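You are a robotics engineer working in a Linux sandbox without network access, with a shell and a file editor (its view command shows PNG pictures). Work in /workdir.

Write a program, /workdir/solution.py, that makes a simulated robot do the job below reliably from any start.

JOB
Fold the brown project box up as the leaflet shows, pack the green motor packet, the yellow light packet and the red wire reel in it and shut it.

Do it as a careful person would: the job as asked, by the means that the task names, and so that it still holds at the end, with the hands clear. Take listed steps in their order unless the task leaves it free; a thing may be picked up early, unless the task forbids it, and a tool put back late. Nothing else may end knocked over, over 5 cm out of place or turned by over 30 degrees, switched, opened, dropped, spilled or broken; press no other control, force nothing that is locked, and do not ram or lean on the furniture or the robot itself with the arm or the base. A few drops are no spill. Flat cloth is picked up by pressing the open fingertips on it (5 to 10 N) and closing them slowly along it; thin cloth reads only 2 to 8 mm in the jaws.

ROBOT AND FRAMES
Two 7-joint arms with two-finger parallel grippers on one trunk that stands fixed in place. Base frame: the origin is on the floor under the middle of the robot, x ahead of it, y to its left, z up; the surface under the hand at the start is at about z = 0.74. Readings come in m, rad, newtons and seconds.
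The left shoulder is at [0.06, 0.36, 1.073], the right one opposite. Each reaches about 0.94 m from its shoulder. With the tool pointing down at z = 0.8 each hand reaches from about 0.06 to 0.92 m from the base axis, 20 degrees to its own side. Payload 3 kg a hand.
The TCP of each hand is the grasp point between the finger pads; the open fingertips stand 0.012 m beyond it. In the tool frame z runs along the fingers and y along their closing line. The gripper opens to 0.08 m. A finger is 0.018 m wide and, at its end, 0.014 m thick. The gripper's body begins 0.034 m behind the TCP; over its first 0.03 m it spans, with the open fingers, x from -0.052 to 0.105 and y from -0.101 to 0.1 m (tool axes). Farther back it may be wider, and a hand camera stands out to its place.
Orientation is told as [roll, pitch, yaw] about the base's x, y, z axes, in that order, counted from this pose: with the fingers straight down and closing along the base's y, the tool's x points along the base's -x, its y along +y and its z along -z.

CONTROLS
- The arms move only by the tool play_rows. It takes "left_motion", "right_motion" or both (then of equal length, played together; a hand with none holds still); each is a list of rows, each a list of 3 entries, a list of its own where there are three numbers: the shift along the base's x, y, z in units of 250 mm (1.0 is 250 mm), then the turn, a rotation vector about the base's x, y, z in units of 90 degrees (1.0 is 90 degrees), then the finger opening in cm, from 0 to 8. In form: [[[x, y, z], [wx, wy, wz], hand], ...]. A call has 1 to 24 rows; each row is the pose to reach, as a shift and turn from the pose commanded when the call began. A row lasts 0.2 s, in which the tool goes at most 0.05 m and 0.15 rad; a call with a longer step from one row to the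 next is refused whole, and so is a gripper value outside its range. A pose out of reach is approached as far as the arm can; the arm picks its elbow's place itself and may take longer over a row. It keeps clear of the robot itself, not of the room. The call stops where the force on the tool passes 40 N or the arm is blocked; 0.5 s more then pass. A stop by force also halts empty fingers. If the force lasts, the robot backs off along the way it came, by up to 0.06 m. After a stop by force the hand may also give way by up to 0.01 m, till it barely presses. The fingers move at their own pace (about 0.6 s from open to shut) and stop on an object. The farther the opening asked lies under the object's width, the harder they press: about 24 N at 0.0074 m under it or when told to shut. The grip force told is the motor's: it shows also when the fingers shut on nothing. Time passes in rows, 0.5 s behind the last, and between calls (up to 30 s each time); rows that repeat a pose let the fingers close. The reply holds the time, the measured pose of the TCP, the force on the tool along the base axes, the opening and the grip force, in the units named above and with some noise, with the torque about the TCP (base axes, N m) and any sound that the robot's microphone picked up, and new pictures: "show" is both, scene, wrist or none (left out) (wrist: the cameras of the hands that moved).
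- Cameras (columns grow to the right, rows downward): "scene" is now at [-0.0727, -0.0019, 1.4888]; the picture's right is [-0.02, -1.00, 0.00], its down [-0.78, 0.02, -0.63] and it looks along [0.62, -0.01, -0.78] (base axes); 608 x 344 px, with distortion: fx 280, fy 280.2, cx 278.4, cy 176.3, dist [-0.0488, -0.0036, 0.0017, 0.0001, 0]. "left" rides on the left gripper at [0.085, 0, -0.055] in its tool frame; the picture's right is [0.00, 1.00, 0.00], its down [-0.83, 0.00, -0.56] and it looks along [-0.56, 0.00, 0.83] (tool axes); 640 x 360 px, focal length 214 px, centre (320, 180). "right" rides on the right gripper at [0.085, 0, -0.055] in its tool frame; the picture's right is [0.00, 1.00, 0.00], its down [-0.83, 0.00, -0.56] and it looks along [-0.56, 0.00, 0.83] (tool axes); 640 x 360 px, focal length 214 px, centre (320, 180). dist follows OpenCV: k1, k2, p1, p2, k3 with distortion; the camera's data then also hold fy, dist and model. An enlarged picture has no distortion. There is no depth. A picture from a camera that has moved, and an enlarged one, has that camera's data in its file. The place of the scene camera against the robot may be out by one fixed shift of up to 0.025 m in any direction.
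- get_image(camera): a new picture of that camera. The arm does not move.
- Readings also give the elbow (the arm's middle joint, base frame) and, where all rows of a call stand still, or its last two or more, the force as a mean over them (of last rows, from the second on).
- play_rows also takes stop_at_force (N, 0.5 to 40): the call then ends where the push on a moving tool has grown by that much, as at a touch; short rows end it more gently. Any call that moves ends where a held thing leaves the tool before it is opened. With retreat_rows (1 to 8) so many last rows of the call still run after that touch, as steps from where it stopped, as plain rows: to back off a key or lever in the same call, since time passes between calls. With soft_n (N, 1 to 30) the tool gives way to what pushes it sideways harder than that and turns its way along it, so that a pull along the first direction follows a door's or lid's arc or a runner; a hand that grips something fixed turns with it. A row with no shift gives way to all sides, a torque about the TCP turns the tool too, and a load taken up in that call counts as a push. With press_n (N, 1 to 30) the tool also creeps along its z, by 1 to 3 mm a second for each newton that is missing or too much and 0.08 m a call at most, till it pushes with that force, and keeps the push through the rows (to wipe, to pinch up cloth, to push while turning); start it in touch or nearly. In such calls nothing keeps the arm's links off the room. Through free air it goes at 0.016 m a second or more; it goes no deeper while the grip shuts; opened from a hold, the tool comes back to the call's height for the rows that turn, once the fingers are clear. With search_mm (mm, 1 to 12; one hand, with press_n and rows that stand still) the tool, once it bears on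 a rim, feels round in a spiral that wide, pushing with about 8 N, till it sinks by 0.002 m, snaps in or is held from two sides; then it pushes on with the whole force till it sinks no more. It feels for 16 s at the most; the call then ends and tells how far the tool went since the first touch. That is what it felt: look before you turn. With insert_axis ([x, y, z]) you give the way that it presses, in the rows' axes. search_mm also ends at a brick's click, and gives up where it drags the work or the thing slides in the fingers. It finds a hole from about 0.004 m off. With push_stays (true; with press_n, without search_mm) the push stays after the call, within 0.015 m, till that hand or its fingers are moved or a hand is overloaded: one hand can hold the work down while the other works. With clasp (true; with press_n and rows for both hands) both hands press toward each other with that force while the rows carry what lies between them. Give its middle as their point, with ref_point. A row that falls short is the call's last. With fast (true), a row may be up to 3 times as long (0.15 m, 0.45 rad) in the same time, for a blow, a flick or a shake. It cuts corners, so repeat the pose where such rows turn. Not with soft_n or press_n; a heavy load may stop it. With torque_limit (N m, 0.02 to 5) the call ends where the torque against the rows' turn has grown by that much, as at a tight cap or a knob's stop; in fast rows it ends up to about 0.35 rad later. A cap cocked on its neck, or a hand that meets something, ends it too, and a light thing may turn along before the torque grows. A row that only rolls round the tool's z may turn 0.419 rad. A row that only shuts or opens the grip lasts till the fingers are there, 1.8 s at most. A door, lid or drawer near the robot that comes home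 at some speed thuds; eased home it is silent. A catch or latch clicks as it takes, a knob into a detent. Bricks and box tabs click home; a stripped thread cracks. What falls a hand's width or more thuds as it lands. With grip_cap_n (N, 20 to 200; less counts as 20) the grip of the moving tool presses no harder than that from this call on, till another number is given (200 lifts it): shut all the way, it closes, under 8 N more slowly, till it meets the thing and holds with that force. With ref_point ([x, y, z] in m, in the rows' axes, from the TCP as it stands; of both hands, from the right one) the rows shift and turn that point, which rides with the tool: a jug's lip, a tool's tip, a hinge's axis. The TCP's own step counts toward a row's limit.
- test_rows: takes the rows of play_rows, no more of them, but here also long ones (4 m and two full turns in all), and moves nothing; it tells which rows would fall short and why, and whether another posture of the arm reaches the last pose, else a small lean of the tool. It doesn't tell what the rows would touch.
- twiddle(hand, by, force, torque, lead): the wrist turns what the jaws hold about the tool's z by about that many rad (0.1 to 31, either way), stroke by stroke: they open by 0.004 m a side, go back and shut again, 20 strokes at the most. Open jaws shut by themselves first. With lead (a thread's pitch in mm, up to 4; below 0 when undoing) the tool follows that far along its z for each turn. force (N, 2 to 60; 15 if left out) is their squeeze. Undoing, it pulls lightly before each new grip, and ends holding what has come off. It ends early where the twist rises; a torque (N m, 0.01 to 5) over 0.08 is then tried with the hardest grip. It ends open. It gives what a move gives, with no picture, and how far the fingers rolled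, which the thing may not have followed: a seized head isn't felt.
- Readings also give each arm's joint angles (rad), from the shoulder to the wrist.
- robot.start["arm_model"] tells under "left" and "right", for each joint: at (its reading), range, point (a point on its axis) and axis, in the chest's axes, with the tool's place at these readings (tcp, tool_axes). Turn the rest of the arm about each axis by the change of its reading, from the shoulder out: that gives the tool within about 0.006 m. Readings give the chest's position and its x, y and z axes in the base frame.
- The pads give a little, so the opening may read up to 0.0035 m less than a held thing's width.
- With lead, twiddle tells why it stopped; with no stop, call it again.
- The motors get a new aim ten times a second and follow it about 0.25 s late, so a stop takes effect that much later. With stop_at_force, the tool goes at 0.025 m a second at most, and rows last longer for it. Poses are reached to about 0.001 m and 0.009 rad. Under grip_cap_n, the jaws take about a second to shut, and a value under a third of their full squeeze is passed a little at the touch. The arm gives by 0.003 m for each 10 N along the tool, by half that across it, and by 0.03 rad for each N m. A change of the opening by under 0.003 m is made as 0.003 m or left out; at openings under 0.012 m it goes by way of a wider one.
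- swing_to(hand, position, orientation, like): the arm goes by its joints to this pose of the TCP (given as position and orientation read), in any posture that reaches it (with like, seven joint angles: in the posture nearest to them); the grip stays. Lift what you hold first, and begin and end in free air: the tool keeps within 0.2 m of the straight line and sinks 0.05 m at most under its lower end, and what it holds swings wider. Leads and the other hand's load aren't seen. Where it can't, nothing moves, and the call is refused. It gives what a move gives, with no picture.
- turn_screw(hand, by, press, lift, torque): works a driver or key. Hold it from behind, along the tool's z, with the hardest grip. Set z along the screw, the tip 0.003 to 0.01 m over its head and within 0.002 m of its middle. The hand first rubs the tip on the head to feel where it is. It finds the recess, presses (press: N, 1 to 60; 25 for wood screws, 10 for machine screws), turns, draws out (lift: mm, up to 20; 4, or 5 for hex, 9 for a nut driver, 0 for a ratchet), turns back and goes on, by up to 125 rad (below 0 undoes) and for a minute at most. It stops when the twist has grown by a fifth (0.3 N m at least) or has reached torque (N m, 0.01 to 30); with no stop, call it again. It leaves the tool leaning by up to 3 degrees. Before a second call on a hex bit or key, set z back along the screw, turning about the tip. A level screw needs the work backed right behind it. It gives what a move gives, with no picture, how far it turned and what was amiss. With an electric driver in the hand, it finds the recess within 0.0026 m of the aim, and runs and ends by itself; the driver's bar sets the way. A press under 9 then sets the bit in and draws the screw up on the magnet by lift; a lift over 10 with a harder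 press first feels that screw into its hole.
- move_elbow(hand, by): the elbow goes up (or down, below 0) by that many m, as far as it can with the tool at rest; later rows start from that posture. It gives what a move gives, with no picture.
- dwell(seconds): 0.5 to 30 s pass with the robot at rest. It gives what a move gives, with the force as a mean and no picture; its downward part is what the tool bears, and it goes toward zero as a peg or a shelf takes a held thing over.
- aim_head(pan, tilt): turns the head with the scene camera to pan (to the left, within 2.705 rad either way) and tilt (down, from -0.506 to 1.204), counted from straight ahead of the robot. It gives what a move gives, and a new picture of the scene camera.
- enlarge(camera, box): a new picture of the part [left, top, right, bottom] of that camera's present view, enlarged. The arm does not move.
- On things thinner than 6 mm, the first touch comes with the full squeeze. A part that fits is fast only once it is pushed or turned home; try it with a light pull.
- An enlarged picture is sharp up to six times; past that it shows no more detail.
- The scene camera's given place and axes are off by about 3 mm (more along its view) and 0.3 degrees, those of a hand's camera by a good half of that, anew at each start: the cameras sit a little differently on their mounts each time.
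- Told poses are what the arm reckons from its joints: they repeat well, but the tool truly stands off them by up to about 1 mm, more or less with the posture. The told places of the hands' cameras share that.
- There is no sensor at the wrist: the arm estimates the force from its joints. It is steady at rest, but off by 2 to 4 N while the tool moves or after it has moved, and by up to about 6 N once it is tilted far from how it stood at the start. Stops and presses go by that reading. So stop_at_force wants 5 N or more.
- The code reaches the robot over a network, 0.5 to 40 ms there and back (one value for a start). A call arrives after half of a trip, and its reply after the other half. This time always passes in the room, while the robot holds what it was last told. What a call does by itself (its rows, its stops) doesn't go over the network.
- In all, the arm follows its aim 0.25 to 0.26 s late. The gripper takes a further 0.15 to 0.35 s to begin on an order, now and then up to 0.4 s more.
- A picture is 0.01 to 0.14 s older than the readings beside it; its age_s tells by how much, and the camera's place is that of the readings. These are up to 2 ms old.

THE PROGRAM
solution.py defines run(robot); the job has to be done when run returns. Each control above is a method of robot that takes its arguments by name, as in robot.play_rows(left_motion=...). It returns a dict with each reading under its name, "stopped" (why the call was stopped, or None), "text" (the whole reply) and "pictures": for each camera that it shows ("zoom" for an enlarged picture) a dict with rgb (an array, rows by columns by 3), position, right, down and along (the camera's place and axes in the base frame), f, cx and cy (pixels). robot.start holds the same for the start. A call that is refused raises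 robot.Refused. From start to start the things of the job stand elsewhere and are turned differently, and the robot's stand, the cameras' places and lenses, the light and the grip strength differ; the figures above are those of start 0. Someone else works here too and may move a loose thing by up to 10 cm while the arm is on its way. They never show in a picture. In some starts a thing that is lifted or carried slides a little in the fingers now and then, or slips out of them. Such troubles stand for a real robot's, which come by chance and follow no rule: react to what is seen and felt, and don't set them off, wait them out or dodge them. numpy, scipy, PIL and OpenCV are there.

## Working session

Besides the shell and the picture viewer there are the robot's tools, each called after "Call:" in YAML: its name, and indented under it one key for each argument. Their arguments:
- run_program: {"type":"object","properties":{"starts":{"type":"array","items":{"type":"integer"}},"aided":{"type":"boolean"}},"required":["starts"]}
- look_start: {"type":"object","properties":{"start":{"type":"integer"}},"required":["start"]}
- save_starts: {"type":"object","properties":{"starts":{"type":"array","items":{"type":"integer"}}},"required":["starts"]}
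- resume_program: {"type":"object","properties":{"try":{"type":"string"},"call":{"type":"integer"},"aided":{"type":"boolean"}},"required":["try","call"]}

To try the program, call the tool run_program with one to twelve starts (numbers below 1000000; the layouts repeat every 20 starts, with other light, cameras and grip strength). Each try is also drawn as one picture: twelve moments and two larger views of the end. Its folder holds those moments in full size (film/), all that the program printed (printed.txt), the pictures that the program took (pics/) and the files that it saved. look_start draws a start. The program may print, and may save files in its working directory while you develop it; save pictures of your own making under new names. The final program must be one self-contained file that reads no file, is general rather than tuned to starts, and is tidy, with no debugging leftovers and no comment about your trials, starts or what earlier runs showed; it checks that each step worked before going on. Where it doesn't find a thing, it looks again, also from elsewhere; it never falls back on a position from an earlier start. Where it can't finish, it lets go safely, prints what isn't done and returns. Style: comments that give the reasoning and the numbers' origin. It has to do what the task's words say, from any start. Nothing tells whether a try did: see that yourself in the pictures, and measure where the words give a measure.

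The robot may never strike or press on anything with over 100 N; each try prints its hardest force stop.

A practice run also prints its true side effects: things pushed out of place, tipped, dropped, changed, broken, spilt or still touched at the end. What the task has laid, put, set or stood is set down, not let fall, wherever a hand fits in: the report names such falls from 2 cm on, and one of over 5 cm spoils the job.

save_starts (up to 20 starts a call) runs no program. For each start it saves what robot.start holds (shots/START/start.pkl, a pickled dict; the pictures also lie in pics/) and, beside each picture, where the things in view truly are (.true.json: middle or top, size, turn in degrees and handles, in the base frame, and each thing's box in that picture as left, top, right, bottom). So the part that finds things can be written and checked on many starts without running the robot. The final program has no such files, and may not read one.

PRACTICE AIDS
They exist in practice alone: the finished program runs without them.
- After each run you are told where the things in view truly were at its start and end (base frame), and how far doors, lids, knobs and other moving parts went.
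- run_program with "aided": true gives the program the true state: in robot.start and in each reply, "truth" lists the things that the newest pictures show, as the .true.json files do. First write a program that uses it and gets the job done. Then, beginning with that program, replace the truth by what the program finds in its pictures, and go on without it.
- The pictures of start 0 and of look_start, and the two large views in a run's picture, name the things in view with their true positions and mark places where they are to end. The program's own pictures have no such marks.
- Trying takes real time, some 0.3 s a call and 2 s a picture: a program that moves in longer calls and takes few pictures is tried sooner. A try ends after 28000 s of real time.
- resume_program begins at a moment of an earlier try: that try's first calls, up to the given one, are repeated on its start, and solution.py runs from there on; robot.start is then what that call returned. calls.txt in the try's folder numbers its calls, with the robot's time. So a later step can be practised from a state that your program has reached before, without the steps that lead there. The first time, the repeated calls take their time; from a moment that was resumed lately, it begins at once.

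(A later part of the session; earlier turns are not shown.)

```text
truly, parts that move: brown project box right lid wing turns from 90 (shut) to 0 (open) degrees: 0 at the start, -0.1 to 161.4 on the way, 95.5 at the end; brown project box right back ear turns from 90 (shut) to 0 (open) degrees: 0 at the start, -31.2 to 156.2 on the way, 89.4 at the end; brown project box lid turns from 90 (shut) to 0 (open) degrees: -0 at the start, -0.1 to 92.9 on the way, 92.8 at the end; brown project box lid flap turns from 90 (shut) to 0 (open) degrees: 0 at the start, -0.3 to 101.2 on the way, 85.7 at the end; brown project box left side turns from 90 (shut) to 0 (open) degrees: 0 at the start, 0 to 148.2 on the way, 90.2 at the end; brown project box back wall turns from 90 (shut) to 0 (open) degrees: -0 at the start, -0.3 to 90.6 on the way, 87 at the end; brown project box left back ear turns from 90 (shut) to 0 (open) degrees: 0 at the start, -27.8 to 156 on the way, 89.4 at the end; brown project box left front ear turns from 90 (shut) to 0 (open) degrees: -0 at the start, -27.8 to 158.7 on the way, 89.5 at the end
While trying to pack the yellow light packet: the hand lost what it held.

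start 2100: the program ran to its end; ended at 797 s after 419 calls; force stops 0; side effects: none; picture: runs/107_start2100/film.png
truly, at the start (base frame, m): brown project box middle [0.541, 0.001, 0.741], turned -74.0 degrees; green motor packet middle [0.624, 0.235, 0.75], turned -130.0 degrees; brown project box inside top [0.542, 0.002, 0.743], turned -74.0 degrees; yellow light packet middle [0.434, 0.17, 0.749], turned 28.0 degrees; red wire reel middle [0.583, -0.242, 0.75], turned 102.0 degrees; brown project box right side middle [0.571, -0.105, 0.741], turned to 0.0 degrees (shut 90.0, open 0.0); brown project box right back ear middle [0.646, -0.083, 0.741], turned to 0.0 degrees (shut 90.0, open 0.0); brown project box right front ear middle [0.494, -0.127, 0.741], turned to -0.0 degrees (shut 90.0, open 0.0); brown project box right lid wing middle [0.716, -0.052, 0.741], turned to 0.0 degrees (shut 90.0, open 0.0); brown project box back wall middle [0.616, 0.023, 0.741], turned to -0.0 degrees (shut 90.0, open 0.0); brown project box front wall middle [0.465, -0.02, 0.741], turned to -0.0 degrees (shut 90.0, open 0.0); brown project box lid middle [0.686, 0.043, 0.741], turned to -0.0 degrees (shut 90.0, open 0.0); brown project box left back ear middle [0.585, 0.129, 0.741], turned to 0.0 degrees (shut 90.0, open 0.0); brown project box wall top middle [0.441, -0.027, 0.741], turned to -0.0 degrees (shut 90.0, open 0.0); brown project box left lid wing middle [0.661, 0.14, 0.741], turned to 0.0 degrees (shut 90.0, open 0.0); brown project box inner wall middle [0.418, -0.034, 0.741], turned to 0.0 degrees (shut 90.0, open 0.0)
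truly, at the end (base frame, m): brown project box middle [0.521, -0.054, 0.741], turned 1.0 degrees; yellow light packet middle [0.485, -0.068, 0.752], turned -90.0 degrees; rover battery middle [0.466, 0.527, 0.755], turned -90.0 degrees; brass thumb nut middle [0.526, 0.52, 0.754], turned 90.0 degrees; deck spacer middle [0.586, 0.52, 0.766], turned 90.0 degrees; brass thumb nut middle [0.526, 0.57, 0.754], turned 90.0 degrees; rover battery middle [0.466, 0.595, 0.755], turned -90.0 degrees; deck spacer middle [0.586, 0.57, 0.766], turned 90.0 degrees; rover parts board middle [0.521, 0.595, 0.752], turned -90.0 degrees; brown project box wall top middle [0.522, -0.108, 0.784], turned to 95.0 degrees (shut 90.0, open 0.0); brown project box left front ear middle [0.46, -0.109, 0.762], turned to 89.6 degrees (shut 90.0, open 0.0); brown project box front wall middle [0.522, -0.111, 0.763], turned to 89.4 degrees (shut 90.0, open 0.0); brown project box inner wall middle [0.522, -0.104, 0.763], turned to 84.1 degrees (shut 90.0, open 0.0); brown project box lid flap middle [0.522, -0.1, 0.767], turned to 86.2 degrees (shut 90.0, open 0.0); rover deck middle [0.706, 0.606, 0.763], turned 0.0 degrees; brown project box left side middle [0.433, -0.056, 0.763], turned to 91.5 degrees (shut 90.0, open 0.0)
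truly, parts that move: brown project box right side turns from 90 (shut) to 0 (open) degrees: 0 at the start, 0 to 148.2 on the way, 91.5 at the end; brown project box right back ear turns from 90 (shut) to 0 (open) degrees: 0 at the start, -27.8 to 156.9 on the way, 89.4 at the end; brown project box right front ear turns from 90 (shut) to 0 (open) degrees: -0 at the start, -27.8 to 154.9 on the way, 89.6 at the end; brown project box right lid wing turns from 90 (shut) to 0 (open) degrees: 0 at the start, -0.2 to 163.4 on the way, 96.6 at the end; brown project box back wall turns from 90 (shut) to 0 (open) degrees: -0 at the start, -0.3 to 90.6 on the way, 86.5 at the end; brown project box front wall turns from 90 (shut) to 0 (open) degrees: -0 at the start, -0 to 90.6 on the way, 89.4 at the end; brown project box lid turns from 90 (shut) to 0 (open) degrees: -0 at the start, -0 to 93.2 on the way, 93.2 at the end; brown project box left back ear turns from 90 (shut) to 0 (open) degrees: 0 at the start, -33.8 to 154.9 on the way, 89.4 at the end

start 2101: the program ran to its end; ended at 799 s after 427 calls; force stops 0; side effects: none; picture: runs/107_start2101/film.png
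truly, at the start (base frame, m): brown project box middle [0.623, 0.042, 0.741], turned 93.0 degrees; green motor packet middle [0.709, 0.278, 0.75], turned -125.0 degrees; brown project box inside top [0.621, 0.042, 0.743], turned 93.0 degrees; yellow light packet middle [0.505, 0.264, 0.749], turned 68.0 degrees; red wire reel middle [0.423, -0.247, 0.75], turned 168.0 degrees; brown project box left side middle [0.63, -0.068, 0.741], turned to 0.0 degrees (shut 90.0, open 0.0); brown project box left front ear middle [0.71, -0.063, 0.741], turned to -0.0 degrees (shut 90.0, open 0.0); brown project box left back ear middle [0.552, -0.073, 0.741], turned to 0.0 degrees (shut 90.0, open 0.0); brown project box left lid wing middle [0.475, -0.067, 0.741], turned to 0.0 degrees (shut 90.0, open 0.0); brown project box right back ear middle [0.539, 0.148, 0.741], turned to 0.0 degrees (shut 90.0, open 0.0); brown project box front wall middle [0.701, 0.047, 0.741], turned to -0.0 degrees (shut 90.0, open 0.0); brown project box right side middle [0.616, 0.153, 0.741], turned to 0.0 degrees (shut 90.0, open 0.0); brown project box back wall middle [0.545, 0.038, 0.741], turned to -0.0 degrees (shut 90.0, open 0.0); brown project box wall top middle [0.726, 0.048, 0.741], turned to -0.0 degrees (shut 90.0, open 0.0); deck spacer middle [0.586, 0.52, 0.766], turned 90.0 degrees; brown project box inner wall middle [0.75, 0.05, 0.741], turned to 0.0 degrees (shut 90.0, open 0.0)
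truly, at the end (base frame, m): brown project box middle [0.524, -0.055, 0.742], turned 1.0 degrees; yellow light packet middle [0.488, -0.068, 0.752], turned 91.0 degrees; rover battery middle [0.466, 0.527, 0.755], turned -90.0 degrees; brass thumb nut middle [0.526, 0.52, 0.754], turned 90.0 degrees; deck spacer middle [0.586, 0.52, 0.766], turned 90.0 degrees; brass thumb nut middle [0.526, 0.57, 0.754], turned 90.0 degrees; rover battery middle [0.466, 0.595, 0.755], turned -90.0 degrees; deck spacer middle [0.586, 0.57, 0.766], turned 90.0 degrees; rover parts board middle [0.521, 0.595, 0.752], turned -90.0 degrees; brown project box wall top middle [0.525, -0.108, 0.784], turned to 95.0 degrees (shut 90.0, open 0.0); brown project box left front ear middle [0.464, -0.109, 0.762], turned to 89.6 degrees (shut 90.0, open 0.0); brown project box front wall middle [0.525, -0.112, 0.763], turned to 89.3 degrees (shut 90.0, open 0.0); brown project box inner wall middle [0.525, -0.104, 0.763], turned to 84.0 degrees (shut 90.0, open 0.0); brown project box lid flap middle [0.525, -0.1, 0.767], turned to 86.2 degrees (shut 90.0, open 0.0); rover deck middle [0.706, 0.606, 0.763], turned 0.0 degrees; brown project box left side middle [0.436, -0.056, 0.763], turned to 91.5 degrees (shut 90.0, open 0.0)
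truly, parts that move: brown project box left side turns from 90 (shut) to 0 (open) degrees: 0 at the start, 0 to 149.3 on the way, 91.5 at the end; brown project box left front ear turns from 90 (shut) to 0 (open) degrees: -0 at the start, -31.5 to 155.3 on the way, 89.6 at the end; brown project box left back ear turns from 90 (shut) to 0 (open) degrees: 0 at the start, -32.1 to 155.3 on the way, 89.4 at the end; brown project box left lid wing turns from 90 (shut) to 0 (open) degrees: 0 at the start, 0 to 161 on the way, 91 at the end; brown project box right back ear turns from 90 (shut) to 0 (open) degrees: 0 at the start, -31 to 156 on the way, 89.4 at the end; brown project box front wall turns from 90 (shut) to 0 (open) degrees: -0 at the start, -0 to 90.7 on the way, 89.3 at the end; brown project box right side turns from 90 (shut) to 0 (open) degrees: 0 at the start, 0 to 149.1 on the way, 91.5 at the end; brown project box back wall turns from 90 (shut) to 0 (open) degrees: -0 at the start, -0.3 to 90.6 on the way, 86.5 at the end

start 2102: the program ran to its end; ended at 787 s after 413 calls; force stops 0; side effects: none; picture: runs/107_start2102/film.png
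truly, at the start (base frame, m): brown project box middle [0.468, -0.052, 0.741], turned -107.0 degrees; green motor packet middle [0.326, 0.183, 0.75], turned 102.0 degrees; brown project box inside top [0.47, -0.052, 0.743], turned -107.0 degrees; yellow light packet middle [0.558, 0.132, 0.749], turned -146.0 degrees; red wire reel middle [0.569, -0.362, 0.75], turned 73.0 degrees; brown project box right lid wing middle [0.586, -0.193, 0.741], turned to 0.0 degrees (shut 90.0, open 0.0); brown project box right back ear middle [0.51, -0.18, 0.741], turned to 0.0 degrees (shut 90.0, open 0.0); box leaflet middle [0.844, -0.166, 0.873], turned -88.0 degrees; brown project box lid flap middle [0.678, -0.117, 0.741], turned to 0.0 degrees (shut 90.0, open 0.0); brown project box lid middle [0.613, -0.097, 0.741], turned to -0.0 degrees (shut 90.0, open 0.0); brown project box right side middle [0.436, -0.158, 0.741], turned to 0.0 degrees (shut 90.0, open 0.0); brown project box back wall middle [0.543, -0.075, 0.741], turned to -0.0 degrees (shut 90.0, open 0.0); brown project box left back ear middle [0.575, 0.031, 0.741], turned to 0.0 degrees (shut 90.0, open 0.0); brown project box left lid wing middle [0.645, -0.002, 0.741], turned to 0.0 degrees (shut 90.0, open 0.0); brown project box left side middle [0.501, 0.054, 0.741], turned to 0.0 degrees (shut 90.0, open 0.0); brown project box right front ear middle [0.359, -0.134, 0.741], turned to -0.0 degrees (shut 90.0, open 0.0)
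truly, at the end (base frame, m): brown project box middle [0.478, -0.094, 0.741], turned 1.0 degrees; green motor packet middle [0.515, -0.107, 0.753], turned 91.0 degrees; brown project box inside top [0.478, -0.092, 0.743], turned 1.0 degrees; yellow light packet middle [0.441, -0.109, 0.752], turned 91.0 degrees; red wire reel middle [0.477, -0.063, 0.753], turned 74.0 degrees; deck spacer middle [0.486, 0.47, 0.766], turned 90.0 degrees; brass thumb nut middle [0.426, 0.47, 0.754], turned 90.0 degrees; deck spacer middle [0.486, 0.52, 0.766], turned 90.0 degrees; rover battery middle [0.366, 0.477, 0.755], turned -90.0 degrees; brass thumb nut middle [0.426, 0.52, 0.754], turned 90.0 degrees; rover parts board middle [0.421, 0.545, 0.752], turned -90.0 degrees; rover battery middle [0.366, 0.545, 0.755], turned -90.0 degrees; rover deck middle [0.606, 0.556, 0.763], turned 0.0 degrees; brown project box wall top middle [0.478, -0.147, 0.784], turned to 94.3 degrees (shut 90.0, open 0.0); deck rest middle [0.606, 0.555, 0.748], turned -90.0 degrees; brown project box front wall middle [0.478, -0.151, 0.763], turned to 89.4 degrees (shut 90.0, open 0.0)
truly, parts that move: brown project box right lid wing turns from 90 (shut) to 0 (open) degrees: 0 at the start, 0 to 163.8 on the way, 97 at the end; brown project box right back ear turns from 90 (shut) to 0 (open) degrees: 0 at the start, -33 to 158.1 on the way, 89.4 at the end; brown project box lid flap turns from 90 (shut) to 0 (open) degrees: 0 at the start, 0 to 97.6 on the way, 86.2 at the end; brown project box lid turns from 90 (shut) to 0 (open) degrees: -0 at the start, -0 to 93.2 on the way, 93.2 at the end; brown project box right side turns from 90 (shut) to 0 (open) degrees: 0 at the start, 0 to 149.6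 on the way, 91.5 at the end; brown project box back wall turns from 90 (shut) to 0 (open) degrees: -0 at the start, -0.4 to 90.6 on the way, 86.6 at the end; brown project box left back ear turns from 90 (shut) to 0 (open) degrees: 0 at the start, -30.5 to 155.5 on the way, 89.4 at the end; brown project box left lid wing turns from 90 (shut) to 0 (open) degrees: 0 at the start, -0.4 to 163.4 on the way, 96.6 at the end

start 2103: the program ran to its end; ended at 912 s after 485 calls; force stops 1, the hardest at 40 N; side effects: none; picture: runs/107_start2103/film.png
truly, at the start (base frame, m): brown project box middle [0.536, -0.039, 0.741], turned -95.0 degrees; green motor packet middle [0.608, 0.209, 0.75], turned -26.0 degrees; brown project box inside top [0.538, -0.039, 0.743], turned -95.0 degrees; yellow light packet middle [0.445, 0.165, 0.749], turned -19.0 degrees; red wire reel middle [0.444, -0.286, 0.75], turned 12.0 degrees; brown project box right side middle [0.527, -0.149, 0.741], turned to 0.0 degrees (shut 90.0, open 0.0); brown project box right back ear middle [0.604, -0.155, 0.741], turned to 0.0 degrees (shut 90.0, open 0.0); brown project box right front ear middle [0.447, -0.142, 0.741], turned to -0.0 degrees (shut 90.0, open 0.0); brown project box right lid wing middle [0.681, -0.151, 0.741], turned to 0.0 degrees (shut 90.0, open 0.0); brown project box back wall middle [0.614, -0.045, 0.741], turned to -0.0 degrees (shut 90.0, open 0.0); brown project box front wall middle [0.458, -0.032, 0.741], turned to -0.0 degrees (shut 90.0, open 0.0); brown project box wall top middle [0.433, -0.03, 0.741], turned to -0.0 degrees (shut 90.0, open 0.0); brown project box inner wall middle [0.409, -0.028, 0.741], turned to 0.0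 degrees (shut 90.0, open 0.0); brown project box lid middle [0.687, -0.051, 0.741], turned to -0.0 degrees (shut 90.0, open 0.0); brown project box left side middle [0.545, 0.071, 0.741], turned to 0.0 degrees (shut 90.0, open 0.0); brown project box left back ear middle [0.623, 0.065, 0.741], turned to 0.0 degrees (shut 90.0, open 0.0)
truly, at the end (base frame, m): brown project box middle [0.519, -0.067, 0.741], turned 2.0 degrees; red wire reel middle [0.52, -0.034, 0.753], turned 14.0 degrees; brass thumb nut middle [0.476, 0.42, 0.754], turned 90.0 degrees; rover battery middle [0.416, 0.427, 0.755], turned -90.0 degrees; deck spacer middle [0.536, 0.42, 0.766], turned 90.0 degrees; brass thumb nut middle [0.476, 0.47, 0.754], turned 90.0 degrees; deck spacer middle [0.536, 0.47, 0.766], turned 90.0 degrees; rover battery middle [0.416, 0.495, 0.755], turned -90.0 degrees; rover parts board middle [0.471, 0.495, 0.752], turned -90.0 degrees; rover deck middle [0.656, 0.506, 0.763], turned 0.0 degrees; deck rest middle [0.656, 0.505, 0.748], turned -90.0 degrees; brown project box wall top middle [0.521, -0.12, 0.785], turned to 90.0 degrees (shut 90.0, open 0.0); brown project box front wall middle [0.521, -0.124, 0.763], turned to 89.3 degrees (shut 90.0, open 0.0); brown project box inner wall middle [0.521, -0.117, 0.763], turned to 89.1 degrees (shut 90.0, open 0.0); brown project box lid flap middle [0.521, -0.112, 0.767], turned to 86.4 degrees (shut 90.0, open 0.0); brown project box left side middle [0.431, -0.07, 0.763], turned to 91.4 degrees (shut 90.0, open 0.0)
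truly, parts that move: brown project box right side turns from 90 (shut) to 0 (open) degrees: 0 at the start, 0 to 148.1 on the way, 90.1 at the end; brown project box right back ear turns from 90 (shut) to 0 (open) degrees: 0 at the start, -27.8 to 156.3 on the way, 89.3 at the end; brown project box right front ear turns from 90 (shut) to 0 (open) degrees: -0 at the start, -27.8 to 155.8 on the way, 89.6 at the end; brown project box right lid wing turns from 90 (shut) to 0 (open) degrees: 0 at the start, -0.3 to 165.3 on the way, 95.6 at the end; brown project box back wall turns from 90 (shut) to 0 (open) degrees: -0 at the start, -0.5 to 90.6 on the way, 87.1 at the end; brown project box front wall turns from 90 (shut) to 0 (open) degrees: -0 at the start, -0 to 90.6 on the way, 89.3 at the end; brown project box wall top turns from 90 (shut) to 0 (open) degrees: -0 at the start, -0.3 to 97.4 on the way, 90 at the end; brown project box inner wall turns from 90 (shut) to 0 (open) degrees: 0 at the start, -0.1 to 108.4 on the way, 89.1 at the end
While trying to raise the back wall: stopped in row 2 (right hand): the force on the tool passed its limit at 40 N (the readings are from after the stop); the commanded pose is now the measured one.
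Not yet able to fold the far wing.
Not yet able to fold the far wing.
While trying to pack the yellow light packet: the hand lost what it held.

start 2104: the program ran to its end; ended at 795 s after 413 calls; force stops 0; side effects: none; picture: runs/107_start2104/film.png
truly, at the start (base frame, m): brown project box middle [0.632, 0.072, 0.741], turned -119.0 degrees; green motor packet middle [0.736, 0.318, 0.75], turned 122.0 degrees; brown project box inside top [0.633, 0.071, 0.743], turned -119.0 degrees; yellow light packet middle [0.544, 0.291, 0.749], turned -5.0 degrees; red wire reel middle [0.579, -0.118, 0.75], turned 26.0 degrees; brown project box right side middle [0.579, -0.025, 0.741], turned to 0.0 degrees (shut 90.0, open 0.0); brown project box right back ear middle [0.647, -0.062, 0.741], turned to 0.0 degrees (shut 90.0, open 0.0); brown project box right front ear middle [0.508, 0.014, 0.741], turned to -0.0 degrees (shut 90.0, open 0.0); brown project box right lid wing middle [0.719, -0.089, 0.741], turned to 0.0 degrees (shut 90.0, open 0.0); brown project box left front ear middle [0.614, 0.208, 0.741], turned to -0.0 degrees (shut 90.0, open 0.0); brown project box back wall middle [0.7, 0.035, 0.741], turned to -0.0 degrees (shut 90.0, open 0.0); brown project box front wall middle [0.563, 0.11, 0.741], turned to -0.0 degrees (shut 90.0, open 0.0); brown project box left side middle [0.685, 0.169, 0.741], turned to 0.0 degrees (shut 90.0, open 0.0); brown project box lid middle [0.764, 0.0, 0.741], turned to -0.0 degrees (shut 90.0, open 0.0); brown project box wall top middle [0.541, 0.121, 0.741], turned to -0.0 degrees (shut 90.0, open 0.0); brown project box inner wall middle [0.52, 0.133, 0.741], turned to 0.0 degrees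 (shut 90.0, open 0.0)
truly, at the end (base frame, m): brown project box middle [0.552, 0.009, 0.741], turned 1.0 degrees; green motor packet middle [0.59, -0.003, 0.753], turned 91.0 degrees; yellow light packet middle [0.516, -0.005, 0.752], turned -89.0 degrees; rover battery middle [0.516, 0.627, 0.755], turned -90.0 degrees; brass thumb nut middle [0.576, 0.62, 0.754], turned 90.0 degrees; brass thumb nut middle [0.576, 0.67, 0.754], turned 90.0 degrees; rover battery middle [0.516, 0.695, 0.755], turned -90.0 degrees; rover parts board middle [0.571, 0.695, 0.752], turned -90.0 degrees; brown project box left back ear middle [0.487, 0.061, 0.762], turned to 89.4 degrees (shut 90.0, open 0.0); brown project box back wall middle [0.551, 0.066, 0.763], turned to 87.1 degrees (shut 90.0, open 0.0); brown project box left front ear middle [0.492, -0.046, 0.762], turned to 89.6 degrees (shut 90.0, open 0.0); brown project box wall top middle [0.553, -0.045, 0.785], turned to 89.6 degrees (shut 90.0, open 0.0); brown project box front wall middle [0.553, -0.048, 0.763], turned to 89.3 degrees (shut 90.0, open 0.0); brown project box inner wall middle [0.553, -0.041, 0.763], turned to 89.6 degrees (shut 90.0, open 0.0); brown project box lid flap middle [0.553, -0.037, 0.767], turned to 86.3 degrees (shut 90.0, open 0.0); brown project box right back ear middle [0.616, 0.063, 0.762], turned to 89.4 degrees (shut 90.0, open 0.0)
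truly, parts that move: brown project box right side turns from 90 (shut) to 0 (open) degrees: 0 at the start, 0 to 147.7 on the way, 91 at the end; brown project box right back ear turns from 90 (shut) to 0 (open) degrees: 0 at the start, -27.6 to 155.3 on the way, 89.4 at the end; brown project box right front ear turns from 90 (shut) to 0 (open) degrees: -0 at the start, -27.2 to 154.8 on the way, 89.6 at the end; brown project box right lid wing turns from 90 (shut) to 0 (open) degrees: 0 at the start, -0.5 to 163.5 on the way, 96.7 at the end; brown project box left front ear turns from 90 (shut) to 0 (open) degrees: -0 at the start, -28.3 to 155.2 on the way, 89.6 at the end; brown project box back wall turns from 90 (shut) to 0 (open) degrees: -0 at the start, -0.3 to 90.6 on the way, 87.1 at the end; brown project box front wall turns from 90 (shut) to 0 (open) degrees: -0 at the start, -0 to 90.7 on the way, 89.3 at the end; brown project box left side turns from 90 (shut) to 0 (open) degrees: 0 at the start, -0.5 to 148.5 on the way, 91.3 at the end

start 2105: the program ran to its end; ended at 875 s after 468 calls; force stops 0; side effects: none; picture: runs/107_start2105/film.png
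truly, at the start (base frame, m): brown project box middle [0.471, -0.004, 0.741], turned 55.0 degrees; green motor packet middle [0.495, 0.273, 0.75], turned 129.0 degrees; brown project box inside top [0.469, -0.003, 0.743], turned 55.0 degrees; yellow light packet middle [0.59, 0.261, 0.749], turned 142.0 degrees; red wire reel middle [0.337, -0.161, 0.75], turned -162.0 degrees; brown project box right back ear middle [0.471, 0.131, 0.741], turned to 0.0 degrees (shut 90.0, open 0.0); brown project box right lid wing middle [0.403, 0.166, 0.741], turned to 0.0 degrees (shut 90.0, open 0.0); brown project box right side middle [0.534, 0.086, 0.741], turned to 0.0 degrees (shut 90.0, open 0.0); brown project box inner wall middle [0.575, -0.078, 0.741], turned to -0.0 degrees (shut 90.0, open 0.0); brown project box wall top middle [0.555, -0.064, 0.741], turned to -0.0 degrees (shut 90.0, open 0.0); brown project box front wall middle [0.535, -0.049, 0.741], turned to -0.0 degrees (shut 90.0, open 0.0); brown project box left front ear middle [0.472, -0.141, 0.741], turned to -0.0 degrees (shut 90.0, open 0.0); brown project box lid middle [0.347, 0.083, 0.741], turned to -0.0 degrees (shut 90.0, open 0.0); brown project box back wall middle [0.407, 0.041, 0.741], turned to -0.0 degrees (shut 90.0, open 0.0); brown project box right front ear middle [0.6, 0.04, 0.741], turned to -0.0 degrees (shut 90.0, open 0.0); brown project box lid flap middle [0.291, 0.123, 0.741], turned to 0.0 degrees (shut 90.0, open 0.0)
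truly, at the end (base frame, m): brown project box middle [0.469, -0.122, 0.741], turned 3.0 degrees; yellow light packet middle [0.433, -0.135, 0.752], turned 93.0 degrees; brown project box wall top middle [0.472, -0.175, 0.785], turned to 88.9 degrees (shut 90.0, open 0.0); deck spacer middle [0.486, 0.62, 0.766], turned 90.0 degrees; brown project box front wall middle [0.473, -0.179, 0.763], turned to 89.3 degrees (shut 90.0, open 0.0); brass thumb nut middle [0.426, 0.62, 0.754], turned 90.0 degrees; brown project box inner wall middle [0.472, -0.172, 0.763], turned to 90.3 degrees (shut 90.0, open 0.0); brown project box lid flap middle [0.472, -0.167, 0.767], turned to 86.4 degrees (shut 90.0, open 0.0); brown project box right front ear middle [0.534, -0.172, 0.762], turned to 89.6 degrees (shut 90.0, open 0.0); rover battery middle [0.366, 0.627, 0.755], turned -90.0 degrees; deck spacer middle [0.486, 0.67, 0.766], turned 90.0 degrees; brown project box lid middle [0.469, -0.115, 0.785], turned to 92.9 degrees (shut 90.0, open 0.0); brass thumb nut middle [0.426, 0.67, 0.754], turned 90.0 degrees; brown project box left lid wing middle [0.386, -0.122, 0.769], turned to 95.2 degrees (shut 90.0, open 0.0); brown project box left side middle [0.381, -0.127, 0.763], turned to 90.4 degrees (shut 90.0, open 0.0); brown project box right lid wing middle [0.552, -0.113, 0.769], turned to 96.4 degrees (shut 90.0, open 0.0)
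truly, parts that move: brown project box right back ear turns from 90 (shut) to 0 (open) degrees: 0 at the start, -31.8 to 155.7 on the way, 89.4 at the end; brown project box right lid wing turns from 90 (shut) to 0 (open) degrees: 0 at the start, -0.1 to 162.8 on the way, 96.4 at the end; brown project box right side turns from 90 (shut) to 0 (open) degrees: 0 at the start, 0 to 149.2 on the way, 91.5 at the end; brown project box inner wall turns from 90 (shut) to 0 (open) degrees: -0 at the start, -0.3 to 106.1 on the way, 90.3 at the end; brown project box wall top turns from 90 (shut) to 0 (open) degrees: -0 at the start, -0.6 to 95.5 on the way, 88.9 at the end; brown project box front wall turns from 90 (shut) to 0 (open) degrees: -0 at the start, -0 to 90.9 on the way, 89.3 at the end; brown project box left front ear turns from 90 (shut) to 0 (open) degrees: -0 at the start, -30.5 to 155.7 on the way, 89.6 at the end; brown project box lid turns from 90 (shut) to 0 (open) degrees: -0 at the start, -0.3 to 93 on the way, 92.9 at the end
While trying to clear the table round the blank: the hand lost what it held.

start 2110: the program ran to its end; ended at 883 s after 483 calls; force stops 0; side effects: none; picture: runs/107_start2110/film.png
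truly, at the start (base frame, m): brown project box middle [0.451, -0.045, 0.741], turned 61.0 degrees; green motor packet middle [0.404, 0.215, 0.75], turned 106.0 degrees; brown project box inside top [0.449, -0.044, 0.743], turned 61.0 degrees; yellow light packet middle [0.536, 0.211, 0.749], turned -65.0 degrees; red wire reel middle [0.496, -0.288, 0.75], turned -26.0 degrees; brown project box left front ear middle [0.468, -0.18, 0.741], turned to -0.0 degrees (shut 90.0, open 0.0); box leaflet middle [0.784, -0.19, 0.873], turned -100.0 degrees; brown project box inner wall middle [0.563, -0.106, 0.741], turned to -0.0 degrees (shut 90.0, open 0.0); brown project box wall top middle [0.541, -0.095, 0.741], turned to -0.0 degrees (shut 90.0, open 0.0); brown project box front wall middle [0.52, -0.083, 0.741], turned to -0.0 degrees (shut 90.0, open 0.0); brown project box left side middle [0.398, -0.142, 0.741], turned to 0.0 degrees (shut 90.0, open 0.0); deck spacer middle [0.486, 0.47, 0.766], turned 90.0 degrees; brown project box right front ear middle [0.575, 0.013, 0.741], turned to -0.0 degrees (shut 90.0, open 0.0); brown project box right side middle [0.504, 0.052, 0.741], turned to 0.0 degrees (shut 90.0, open 0.0); brown project box left back ear middle [0.33, -0.104, 0.741], turned to 0.0 degrees (shut 90.0, open 0.0); brown project box right back ear middle [0.436, 0.089, 0.741], turned to 0.0 degrees (shut 90.0, open 0.0)
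truly, at the end (base frame, m): brown project box middle [0.452, -0.128, 0.741], turned 1.0 degrees; yellow light packet middle [0.414, -0.142, 0.752], turned -89.0 degrees; deck spacer middle [0.486, 0.47, 0.766], turned 90.0 degrees; brass thumb nut middle [0.426, 0.47, 0.754], turned 90.0 degrees; deck spacer middle [0.486, 0.52, 0.766], turned 90.0 degrees; rover battery middle [0.366, 0.477, 0.755], turned -90.0 degrees; brass thumb nut middle [0.426, 0.52, 0.754], turned 90.0 degrees; rover parts board middle [0.421, 0.545, 0.752], turned -90.0 degrees; rover battery middle [0.366, 0.545, 0.755], turned -90.0 degrees; brown project box wall top middle [0.453, -0.181, 0.785], turned to 88.5 degrees (shut 90.0, open 0.0); brown project box front wall middle [0.453, -0.185, 0.763], turned to 89.4 degrees (shut 90.0, open 0.0); brown project box inner wall middle [0.453, -0.178, 0.764], turned to 91.5 degrees (shut 90.0, open 0.0); brown project box lid flap middle [0.453, -0.173, 0.767], turned to 85.5 degrees (shut 90.0, open 0.0); rover deck middle [0.606, 0.556, 0.763], turned 0.0 degrees; brown project box left front ear middle [0.392, -0.182, 0.762], turned to 89.6 degrees (shut 90.0, open 0.0); brown project box lid middle [0.452, -0.121, 0.784], turned to 92.9 degrees (shut 90.0, open 0.0)
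truly, parts that move: brown project box left front ear turns from 90 (shut) to 0 (open) degrees: -0 at the start, -28.1 to 155.5 on the way, 89.6 at the end; brown project box inner wall turns from 90 (shut) to 0 (open) degrees: -0 at the start, -1.3 to 108.9 on the way, 91.5 at the end; brown project box wall top turns from 90 (shut) to 0 (open) degrees: -0 at the start, -1.6 to 97.9 on the way, 88.5 at the end; brown project box front wall turns from 90 (shut) to 0 (open) degrees: -0 at the start, -0 to 90.6 on the way, 89.4 at the end; brown project box left side turns from 90 (shut) to 0 (open) degrees: 0 at the start, -0.5 to 148.4 on the way, 91.5 at the end; brown project box right front ear turns from 90 (shut) to 0 (open) degrees: -0 at the start, -27.8 to 155.1 on the way, 89.6 at the end; brown project box right side turns from 90 (shut) to 0 (open) degrees: 0 at the start, 0 to 148.3 on the way, 91.5 at the end; brown project box left back ear turns from 90 (shut) to 0 (open) degrees: 0 at the start, -28.7 to 156.4 on the way, 89.4 at the end
Not yet able to raise the front wall.

start 2111: the program ran to its end; ended at 791 s after 417 calls; force stops 0; side effects: none; picture: runs/107_start2111/film.png
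truly, at the start (base frame, m): brown project box middle [0.507, 0.056, 0.741], turned 112.0 degrees; green motor packet middle [0.377, 0.315, 0.75], turned -119.0 degrees; brown project box inside top [0.506, 0.055, 0.743], turned 112.0 degrees; yellow light packet middle [0.497, 0.263, 0.749], turned 3.0 degrees; red wire reel middle [0.389, -0.191, 0.75], turned 129.0 degrees; brown project box left back ear middle [0.477, -0.075, 0.741], turned to 0.0 degrees (shut 90.0, open 0.0); brown project box left side middle [0.549, -0.046, 0.741], turned to 0.0 degrees (shut 90.0, open 0.0); brown project box left lid wing middle [0.402, -0.094, 0.741], turned to 0.0 degrees (shut 90.0, open 0.0); brown project box left front ear middle [0.623, -0.016, 0.741], turned to -0.0 degrees (shut 90.0, open 0.0); brown project box back wall middle [0.435, 0.027, 0.741], turned to -0.0 degrees (shut 90.0, open 0.0); brown project box lid middle [0.367, -0.001, 0.741], turned to -0.0 degrees (shut 90.0, open 0.0); brown project box front wall middle [0.58, 0.086, 0.741], turned to -0.0 degrees (shut 90.0, open 0.0); deck spacer middle [0.486, 0.57, 0.766], turned 90.0 degrees; brown project box wall top middle [0.603, 0.095, 0.741], turned to -0.0 degrees (shut 90.0, open 0.0); brown project box inner wall middle [0.626, 0.104, 0.741], turned to 0.0 degrees (shut 90.0, open 0.0); brown project box lid flap middle [0.304, -0.026, 0.741], turned to 0.0 degrees (shut 90.0, open 0.0)
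truly, at the end (base frame, m): brown project box middle [0.499, -0.071, 0.741], turned 1.0 degrees; brown project box inside top [0.499, -0.069, 0.743], turned 1.0 degrees; yellow light packet middle [0.463, -0.085, 0.752], turned -89.0 degrees; deck spacer middle [0.486, 0.57, 0.766], turned 90.0 degrees; brass thumb nut middle [0.426, 0.57, 0.754], turned 90.0 degrees; rover battery middle [0.366, 0.577, 0.755], turned -90.0 degrees; deck spacer middle [0.486, 0.62, 0.766], turned 90.0 degrees; brass thumb nut middle [0.426, 0.62, 0.754], turned 90.0 degrees; brown project box wall top middle [0.5, -0.124, 0.785], turned to 88.6 degrees (shut 90.0, open 0.0); rover parts board middle [0.421, 0.645, 0.752], turned -90.0 degrees; rover battery middle [0.366, 0.645, 0.755], turned -90.0 degrees; brown project box left front ear middle [0.439, -0.125, 0.762], turned to 89.6 degrees (shut 90.0, open 0.0); brown project box front wall middle [0.5, -0.128, 0.763], turned to 89.3 degrees (shut 90.0, open 0.0); brown project box inner wall middle [0.5, -0.121, 0.764], turned to 91.0 degrees (shut 90.0, open 0.0); brown project box lid flap middle [0.5, -0.116, 0.767], turned to 86.0 degrees (shut 90.0, open 0.0); rover deck middle [0.606, 0.656, 0.763], turned 0.0 degrees
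truly, parts that move: brown project box left back ear turns from 90 (shut) to 0 (open) degrees: 0 at the start, -38 to 155.4 on the way, 89.4 at the end; brown project box left side turns from 90 (shut) to 0 (open) degrees: 0 at the start, -0.4 to 150.8 on the way, 91.5 at the end; brown project box left lid wing turns from 90 (shut) to 0 (open) degrees: 0 at the start, -0.1 to 165 on the way, 97.7 at the end; brown project box left front ear turns from 90 (shut) to 0 (open) degrees: -0 at the start, -37.5 to 159.1 on the way, 89.6 at the end; brown project box back wall turns from 90 (shut) to 0 (open) degrees: -0 at the start, -0.5 to 90.6 on the way, 86.6 at the end; brown project box lid turns from 90 (shut) to 0 (open) degrees: -0 at the start, -0 to 93 on the way, 92.9 at the end; brown project box front wall turns from 90 (shut) to 0 (open) degrees: -0 at the start, -0 to 90.6 on the way, 89.3 at the end; brown project box wall top turns from 90 (shut) to 0 (open) degrees: -0 at the start, -0.6 to 98.2 on the way, 88.6 at the end

start 2119: the program ran to its end; ended at 649 s after 378 calls; force stops 0; side effects: none; picture: runs/107_start2119/film.png
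truly, at the start (base frame, m): brown project box middle [0.478, 0.084, 0.741], turned 110.0 degrees; green motor packet middle [0.38, 0.276, 0.75], turned 41.0 degrees; brown project box inside top [0.476, 0.083, 0.743], turned 110.0 degrees; yellow light packet middle [0.567, 0.345, 0.749], turned -97.0 degrees; red wire reel middle [0.452, -0.148, 0.75], turned 160.0 degrees; box leaflet middle [0.781, 0.015, 0.873], turned -104.0 degrees; brown project box left front ear middle [0.59, 0.007, 0.741], turned to -0.0 degrees (shut 90.0, open 0.0); brown project box left side middle [0.515, -0.02, 0.741], turned to 0.0 degrees (shut 90.0, open 0.0); brown project box right side middle [0.44, 0.188, 0.741], turned to 0.0 degrees (shut 90.0, open 0.0); brown project box left back ear middle [0.442, -0.046, 0.741], turned to 0.0 degrees (shut 90.0, open 0.0); brown project box right front ear middle [0.516, 0.215, 0.741], turned to -0.0 degrees (shut 90.0, open 0.0); brown project box right back ear middle [0.367, 0.162, 0.741], turned to 0.0 degrees (shut 90.0, open 0.0); brown project box front wall middle [0.551, 0.11, 0.741], turned to -0.0 degrees (shut 90.0, open 0.0); brown project box wall top middle [0.575, 0.119, 0.741], turned to -0.0 degrees (shut 90.0, open 0.0); brown project box inner wall middle [0.598, 0.127, 0.741], turned to -0.0 degrees (shut 90.0, open 0.0); brown project box left lid wing middle [0.366, -0.062, 0.741], turned to 0.0 degrees (shut 90.0, open 0.0)
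truly, at the end (base frame, m): brown project box middle [0.412, -0.096, 0.741], turned 1.0 degrees; green motor packet middle [0.48, -0.381, 0.75], turned -135.0 degrees; brown project box inside top [0.412, -0.095, 0.743], turned 1.0 degrees; yellow light packet middle [0.599, -0.253, 0.749], turned -135.0 degrees; red wire reel middle [0.524, -0.3, 0.75], turned 115.0 degrees; deck spacer middle [0.486, 0.62, 0.766], turned 90.0 degrees; brass thumb nut middle [0.426, 0.62, 0.754], turned 90.0 degrees; brown project box wall top middle [0.413, -0.15, 0.785], turned to 90.1 degrees (shut 90.0, open 0.0); brown project box front wall middle [0.414, -0.153, 0.763], turned to 89.3 degrees (shut 90.0, open 0.0); brown project box inner wall middle [0.413, -0.146, 0.763], turned to 88.9 degrees (shut 90.0, open 0.0); deck spacer middle [0.486, 0.67, 0.766], turned 90.0 degrees; brass thumb nut middle [0.426, 0.67, 0.754], turned 90.0 degrees; brown project box lid flap middle [0.409, 0.047, 0.878], turned to 1.4 degrees (shut 90.0, open 0.0); brown project box right side middle [0.501, -0.094, 0.763], turned to 91.7 degrees (shut 90.0, open 0.0); rover parts board middle [0.421, 0.695, 0.752], turned -90.0 degrees; brown project box left side middle [0.324, -0.098, 0.763], turned to 91.7 degrees (shut 90.0, open 0.0)
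truly, parts that move: brown project box left front ear turns from 90 (shut) to 0 (open) degrees: -0 at the start, -35.1 to 154.5 on the way, 89.6 at the end; brown project box left side turns from 90 (shut) to 0 (open) degrees: 0 at the start, -0.2 to 150.2 on the way, 91.7 at the end; brown project box right side turns from 90 (shut) to 0 (open) degrees: 0 at the start, 0 to 149.1 on the way, 91.7 at the end; brown project box left back ear turns from 90 (shut) to 0 (open) degrees: 0 at the start, -35.7 to 155.5 on the way, 90.3 at the end; brown project box right front ear turns from 90 (shut) to 0 (open) degrees: -0 at the start, -30.4 to 156 on the way, 89.6 at the end; brown project box right back ear turns from 90 (shut) to 0 (open) degrees: 0 at the start, -31 to 156.6 on the way, 90.9 at the end; brown project box front wall turns from 90 (shut) to 0 (open) degrees: -0 at the start, -0 to 90.6 on the way, 89.3 at the end; brown project box wall top turns from 90 (shut) to 0 (open) degrees: -0 at the start, -0.8 to 98.3 on the way, 90.1 at the end
While trying to fold the near wing: the left hand fell short of its aim.
While trying to fold the near wing: the left hand fell short of its aim.
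While trying to fold the near wing: the left hand fell short of its aim.
While trying to fold the near wing: the left hand fell short of its aim.
While trying to fold the near wing: the left hand fell short of its aim.
Not done: fold the near wing; fold the far wing; fold the flap; pack the green motor packet; pack the yellow light packet; pack the red wire reel; see that all is packed; shut the box.
```

```bash
cd /workdir
grep -h FINAL runs/107*/log.txt | cut -c1-200; grep -H 'work ' runs/107*/log.txt | cut -c1-120; W=260 dev/lg 107 2119 "raise the back wall" | head -40
```

```text
#424 t800 FINAL box 515,-52 y1.1 e[-0.8  0.7] 0.1 BW87 Fp86 nBE89 nW95 fBE89 fW96 [('36,-12,13', 0), ('-38,-11,12', 0), ('0,34,13', 0)]
#440 t818 FINAL box 529,-55 y2.9 e[1.2 0.6] -0.1 WT95 IW84 BW87 Fp86 nBE89 nW97 fBE89 fW97 [('38,-14,13', 0), ('-37,-13,12', 0), ('2,32,13', 0)]
#477 t867 FINAL box 484,-83 y6.7 e[ 0.7 -0.1] -0.3 WT95 IW84 BW87 Fp86 nBE89 nW97 fBE89 fW96 [('38,-13,13', 0), ('-37,-13,12', 0), ('1,32,13', 0)]
#419 t797 FINAL box 523,-54 y0.5 e[1.6 0.4] -0.5 WT95 IW84 BW86 Fp86 nBE89 nW97 fBE89 fW97 [('38,-15,13', 0), ('-36,-13,12', 0), ('2,31,13', 0)]
#427 t799 FINAL box 525,-53 y0.9 e[1.3 2.2] -0.1 WT95 IW84 BW86 Fp86 nBE89 nW91 fBE89 fW91 [('36,-13,13', 0), ('-36,-12,12', 0), ('1,33,13', 0)]
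#413 t787 FINAL box 477,-93 y1.0 e[-0.8  0.6] -0.0 WT94 IW85 BW87 Fp86 nBE89 nW97 fBE89 fW97 [('37,-14,13', 0), ('-37,-14,12', 0), ('0,31,13', 0)]
#485 t912 FINAL box 521,-67 y2.1 e[ 1.7 -0.1] 0.1 BW87 Fp86 nBE89 nW96 fBE89 fW96 [('39,-13,13', 0), ('-35,-13,12', 0), ('2,33,13', 0)]
#413 t795 FINAL box 553,9 y1.1 e[ 0.8 -0.4] 0.1 BW87 Fp86 nBE89 nW95 fBE89 fW97 [('38,-13,13', 0), ('-36,-13,12', 0), ('0,32,13', 0)]
#468 t875 FINAL box 470,-121 y3.3 e[0.7 0.7] 0.3 BW87 Fp86 nBE89 nW95 fBE89 fW96 [('37,-12,13', 0), ('-37,-11,12', 0), ('1,33,13', 0)]
#483 t882 FINAL box 451,-128 y1.0 e[-0.6 -0.3] -0.0 BW87 Fp86 nBE89 nW97 fBE89 fW96 [('37,-14,13', 0), ('-38,-13,12', 0), ('0,32,13', 0)]
#417 t790 FINAL box 501,-71 y1.0 e[1.8 0.3] 0.0 BW87 Fp86 nBE89 nW98 fBE89 fW98 [('38,-13,13', 0), ('-36,-13,12', 0), ('2,33,13', 0)]
#378 t649 FINAL box 413,-96 y1.3 e[0.8 0.4] 0.3 BW46 Li16 nBE90 fBE91 [('63,-286,10', 0), ('184,-160,9', 0), ('108,-206,10', 0)]
runs/107_start2007/log.txt:#25 t23 work 516,-52 edge 284.0 box 419,14 y-104.3 e[ 0.4 -1.4] -0.3
runs/107_start2007/log.txt:#148 t209 work 516,-52 edge 284.0 box 515,-51 y-0.2 e[-1.2  0.6] -0.2
runs/107_start2014/log.txt:#24 t23 work 524,-52 edge 384.0 box 587,-111 y-58.7 e[-0.1 -0.2] 0.3
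runs/107_start2014/log.txt:#165 t233 work 524,-52 edge 384.0 box 525,-52 y0.4 e[0.3 0. ] 0.4
runs/107_start2016/log.txt:#24 t23 work 488,-84 edge 236.0 box 427,-52 y-80.8 e[-0.5 -1.3] 0.2
runs/107_start2016/log.txt:#204 t280 work 488,-84 edge 236.0 box 489,-84 y0.7 e[ 0.8 -1. ] -0.3
runs/107_start2100/log.txt:#24 t22 work 524,-52 edge 380.0 box 540,2 y-74.2 e[-0.8 -0.3] -0.2
runs/107_start2100/log.txt:#159 t230 work 524,-52 edge 380.0 box 525,-52 y0.3 e[1.5 0.1] 0.3
runs/107_start2101/log.txt:#26 t23 work 524,-52 edge 380.0 box 624,44 y93.6 e[ 1.8 -0.8] 0.6
runs/107_start2101/log.txt:#155 t216 work 524,-52 edge 380.0 box 525,-51 y0.1 e[0.5 1.7] 0.1
runs/107_start2102/log.txt:#32 t24 work 480,-92 edge 284.0 box 467,-51 y-107.2 e[-0.2 -1.5] -0.2
runs/107_start2102/log.txt:#143 t194 work 480,-92 edge 284.0 box 478,-90 y-0.4 e[-0.5  0.2] -0.4
runs/107_start2103/log.txt:#24 t23 work 520,-60 edge 332.0 box 536,-39 y-94.7 e[-0.1  0.1] 0.3
runs/107_start2103/log.txt:#147 t203 work 520,-60 edge 332.0 box 522,-61 y0.3 e[1.1 0.1] 0.3
runs/107_start2104/log.txt:#24 t23 work 552,8 edge 428.0 box 631,73 y-118.5 e[ 0.1 -1.5] 0.5
runs/107_start2104/log.txt:#154 t221 work 552,8 edge 428.0 box 552,9 y0.0 e[ 0.4 -0.1] 0.0
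runs/107_start2105/log.txt:#24 t23 work 460,-120 edge 284.0 box 471,-4 y54.7 e[-0.1  0.2] -0.3
runs/107_start2105/log.txt:#178 t248 work 460,-120 edge 284.0 box 459,-120 y-0.3 e[-0.1  0.3] -0.3
runs/107_start2110/log.txt:#24 t22 work 452,-124 edge 284.0 box 450,-46 y61.0 e[-0.9  0.3] 0.0
runs/107_start2110/log.txt:#159 t224 work 452,-124 edge 284.0 box 451,-125 y-0.0 e[-0.7 -1.3] -0.0
runs/107_start2111/log.txt:#24 t23 work 500,-68 edge 284.0 box 509,56 y112.2 e[-0.5 -1.6] 0.2
runs/107_start2111/log.txt:#147 t210 work 500,-68 edge 284.0 box 501,-68 y-0.1 e[ 1.5 -1. ] -0.1
runs/107_start2119/log.txt:#24 t23 work 412,-96 edge 284.0 box 478,84 y109.6 e[-0.2 -0.1] -0.4
runs/107_start2119/log.txt:#161 t234 work 412,-96 edge 284.0 box 414,-98 y0.2 e[ 0.8 -0.6] 0.2
#271 t486 == raise the back wall 
#273 t494 edge felt 0.0 l 0,250,1 o0 F1,12,3 r 1,-47,51 o80 F2,-1,28
#281 t519 look box 412,-96 y1.1 e[0.2 0.8] 0.1 sh0.79 mis81 Li=16/16 BW=49/48 | BW48 Li16 nBE90 fBE91
#281 t519 == fold the near wing 
#285 t526 TEXT left hand out of reach, approached as far as the arm can: row 2 (row 2: the arm would meet the robot's body; short by 0.003 m and 0.052 rad)
#285 t526 SHORT l -139,192,126 o50 F1,0,0 r 0,-46,51 o80 F1,-1,27 lag ['0,0,0'] l[-55,78,93,161,-87,80,8] e303,567,1144 r[-58,52,55,151,-72,8,-32] e265,-560,1230
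#285 t526 TEST every row is in reach
#286 t526 ! fold the near wing: the left hand fell short of its aim.
#297 t538 look box 412,-96 y1.3 e[ 0.4 -0.4] 0.3 sh0.90 mis0 Li=16/16 BW=48/47 nW=-2/0 | BW47 Li16 nBE90 fBE91
#299 t543 look box 412,-97 y1.3 e[ 0.1 -0.6] 0.3 sh0.80 mis41  | 
#301 t546 look box 412,-96 y1.2 e[0.3 0.2] 0.2 sh0.80 mis63  | 
#305 t552 TEXT left hand out of reach, approached as far as the arm can: row 1 (row 1: the arm would meet the robot's body; short by 0.003 m and 0.07 rad)
#305 t552 SHORT l -140,197,125 o50 F1,0,0 r 0,-47,51 o80 F2,-1,24 lag ['0,0,0'] l[-58,66,94,162,-79,69,11] e282,558,1208 r[-63,60,59,150,-80,17,-28] e254,-592,1196
#305 t552 TEST every row is in reach
#306 t552 ! fold the near wing: the left hand fell short of its aim.
#323 t572 look box 412,-96 y1.4 e[0.2 0.4] 0.4 sh0.90 mis0 Li=15/16 BW=48/47 nW=-2/0 | BW47 Li16 nBE90 fBE91
#325 t576 look box 412,-96 y1.4 e[0.  0.5] 0.4 sh0.80 mis61  | 
#327 t579 look box 413,-96 y1.3 e[ 0.8 -0.2] 0.3 TILT1 sh0.80 mis74  | 
#331 t586 TEXT left hand out of reach, approached as far as the arm can: row 2 (row 2: the arm would meet the robot's body; short by 0.005 m and 0.122 rad)
#331 t586 SHORT l -139,194,125 o50 F1,1,0 r 1,-47,51 o80 F1,0,28 lag ['0,0,0'] l[-57,71,94,161,-83,73,10] e292,562,1183 r[-49,41,55,157,-28,-1,-65] e269,-499,1282
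#331 t586 TEST every row is in reach
#332 t586 ! fold the near wing: the left hand fell short of its aim.
#343 t598 look box 412,-96 y1.4 e[ 0.5 -0.1] 0.4 sh0.91 mis0 Li=16/16 BW=47/46 nW=-2/0 | BW46 Li16 nBE90 fBE91
#345 t602 look box 412,-96 y1.4 e[ 0.4 -0.3] 0.4 sh0.79 mis54  | 
#347 t605 look box 413,-96 y1.3 e[0.6 0. ] 0.3 sh0.80 mis56  | 
#351 t612 TEXT left hand out of reach, approached as far as the arm can: row 1 (row 1: the arm would meet the robot's body; short by 0.002 m and 0.07 rad)
#351 t612 SHORT l -140,197,125 o50 F1,1,-1 r 1,-47,51 o80 F0,0,28 lag ['0,0,0'] l[-58,66,94,161,-79,69,11] e282,558,1208 r[-50,42,54,156,-35,-1,-60] e269,-506,1277
#351 t612 TEST every row is in reach
#352 t612 ! fold the near wing: the left hand fell short of its aim.
#363 t623 look box 413,-96 y1.4 e[ 0.8 -0.1] 0.4 sh0.90 mis0 Li=16/16 BW=46/46 nW=-2/0 | BW46 Li16 nBE90 fBE91
#365 t628 look box 413,-96 y1.4 e[ 0.6 -0. ] 0.4 sh0.80 mis42  | 
#367 t631 look box 413,-96 y1.3 e[0.8 0.4] 0.3 sh0.80 mis59  | 
#371 t638 TEXT left hand out of reach, approached as far as the arm can: row 1 (row 1: the arm would meet the robot's body; short by 0.002 m and 0.07 rad)
#371 t638 SHORT l -140,197,125 o50 F1,1,0 r 1,-47,51 o80 F1,-1,26 lag ['0,0,0'] l[-58,66,94,162,-79,69,11] e282,558,1208 r[-51,43,53,155,-43,0,-53] e270,-513,1271
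#371 t638 TEST every row is in reach
#372 t638 ! fold the near wing: the left hand fell short of its aim.
#372 t638 PRINT Not done: fold the near wing; fold the far wing; fold the flap; pack the green motor packet; pack the yellow light packet; pack the red wire reel; see that all is packed; shut the box.
#378 t649 FINAL box 413,-96 y1.3 e[0.8 0.4] 0.3 BW46 Li16 nBE90 fBE91 [('63,-286,10', 0), ('184,-160,9', 0), ('108,-206,10', 0)]
```

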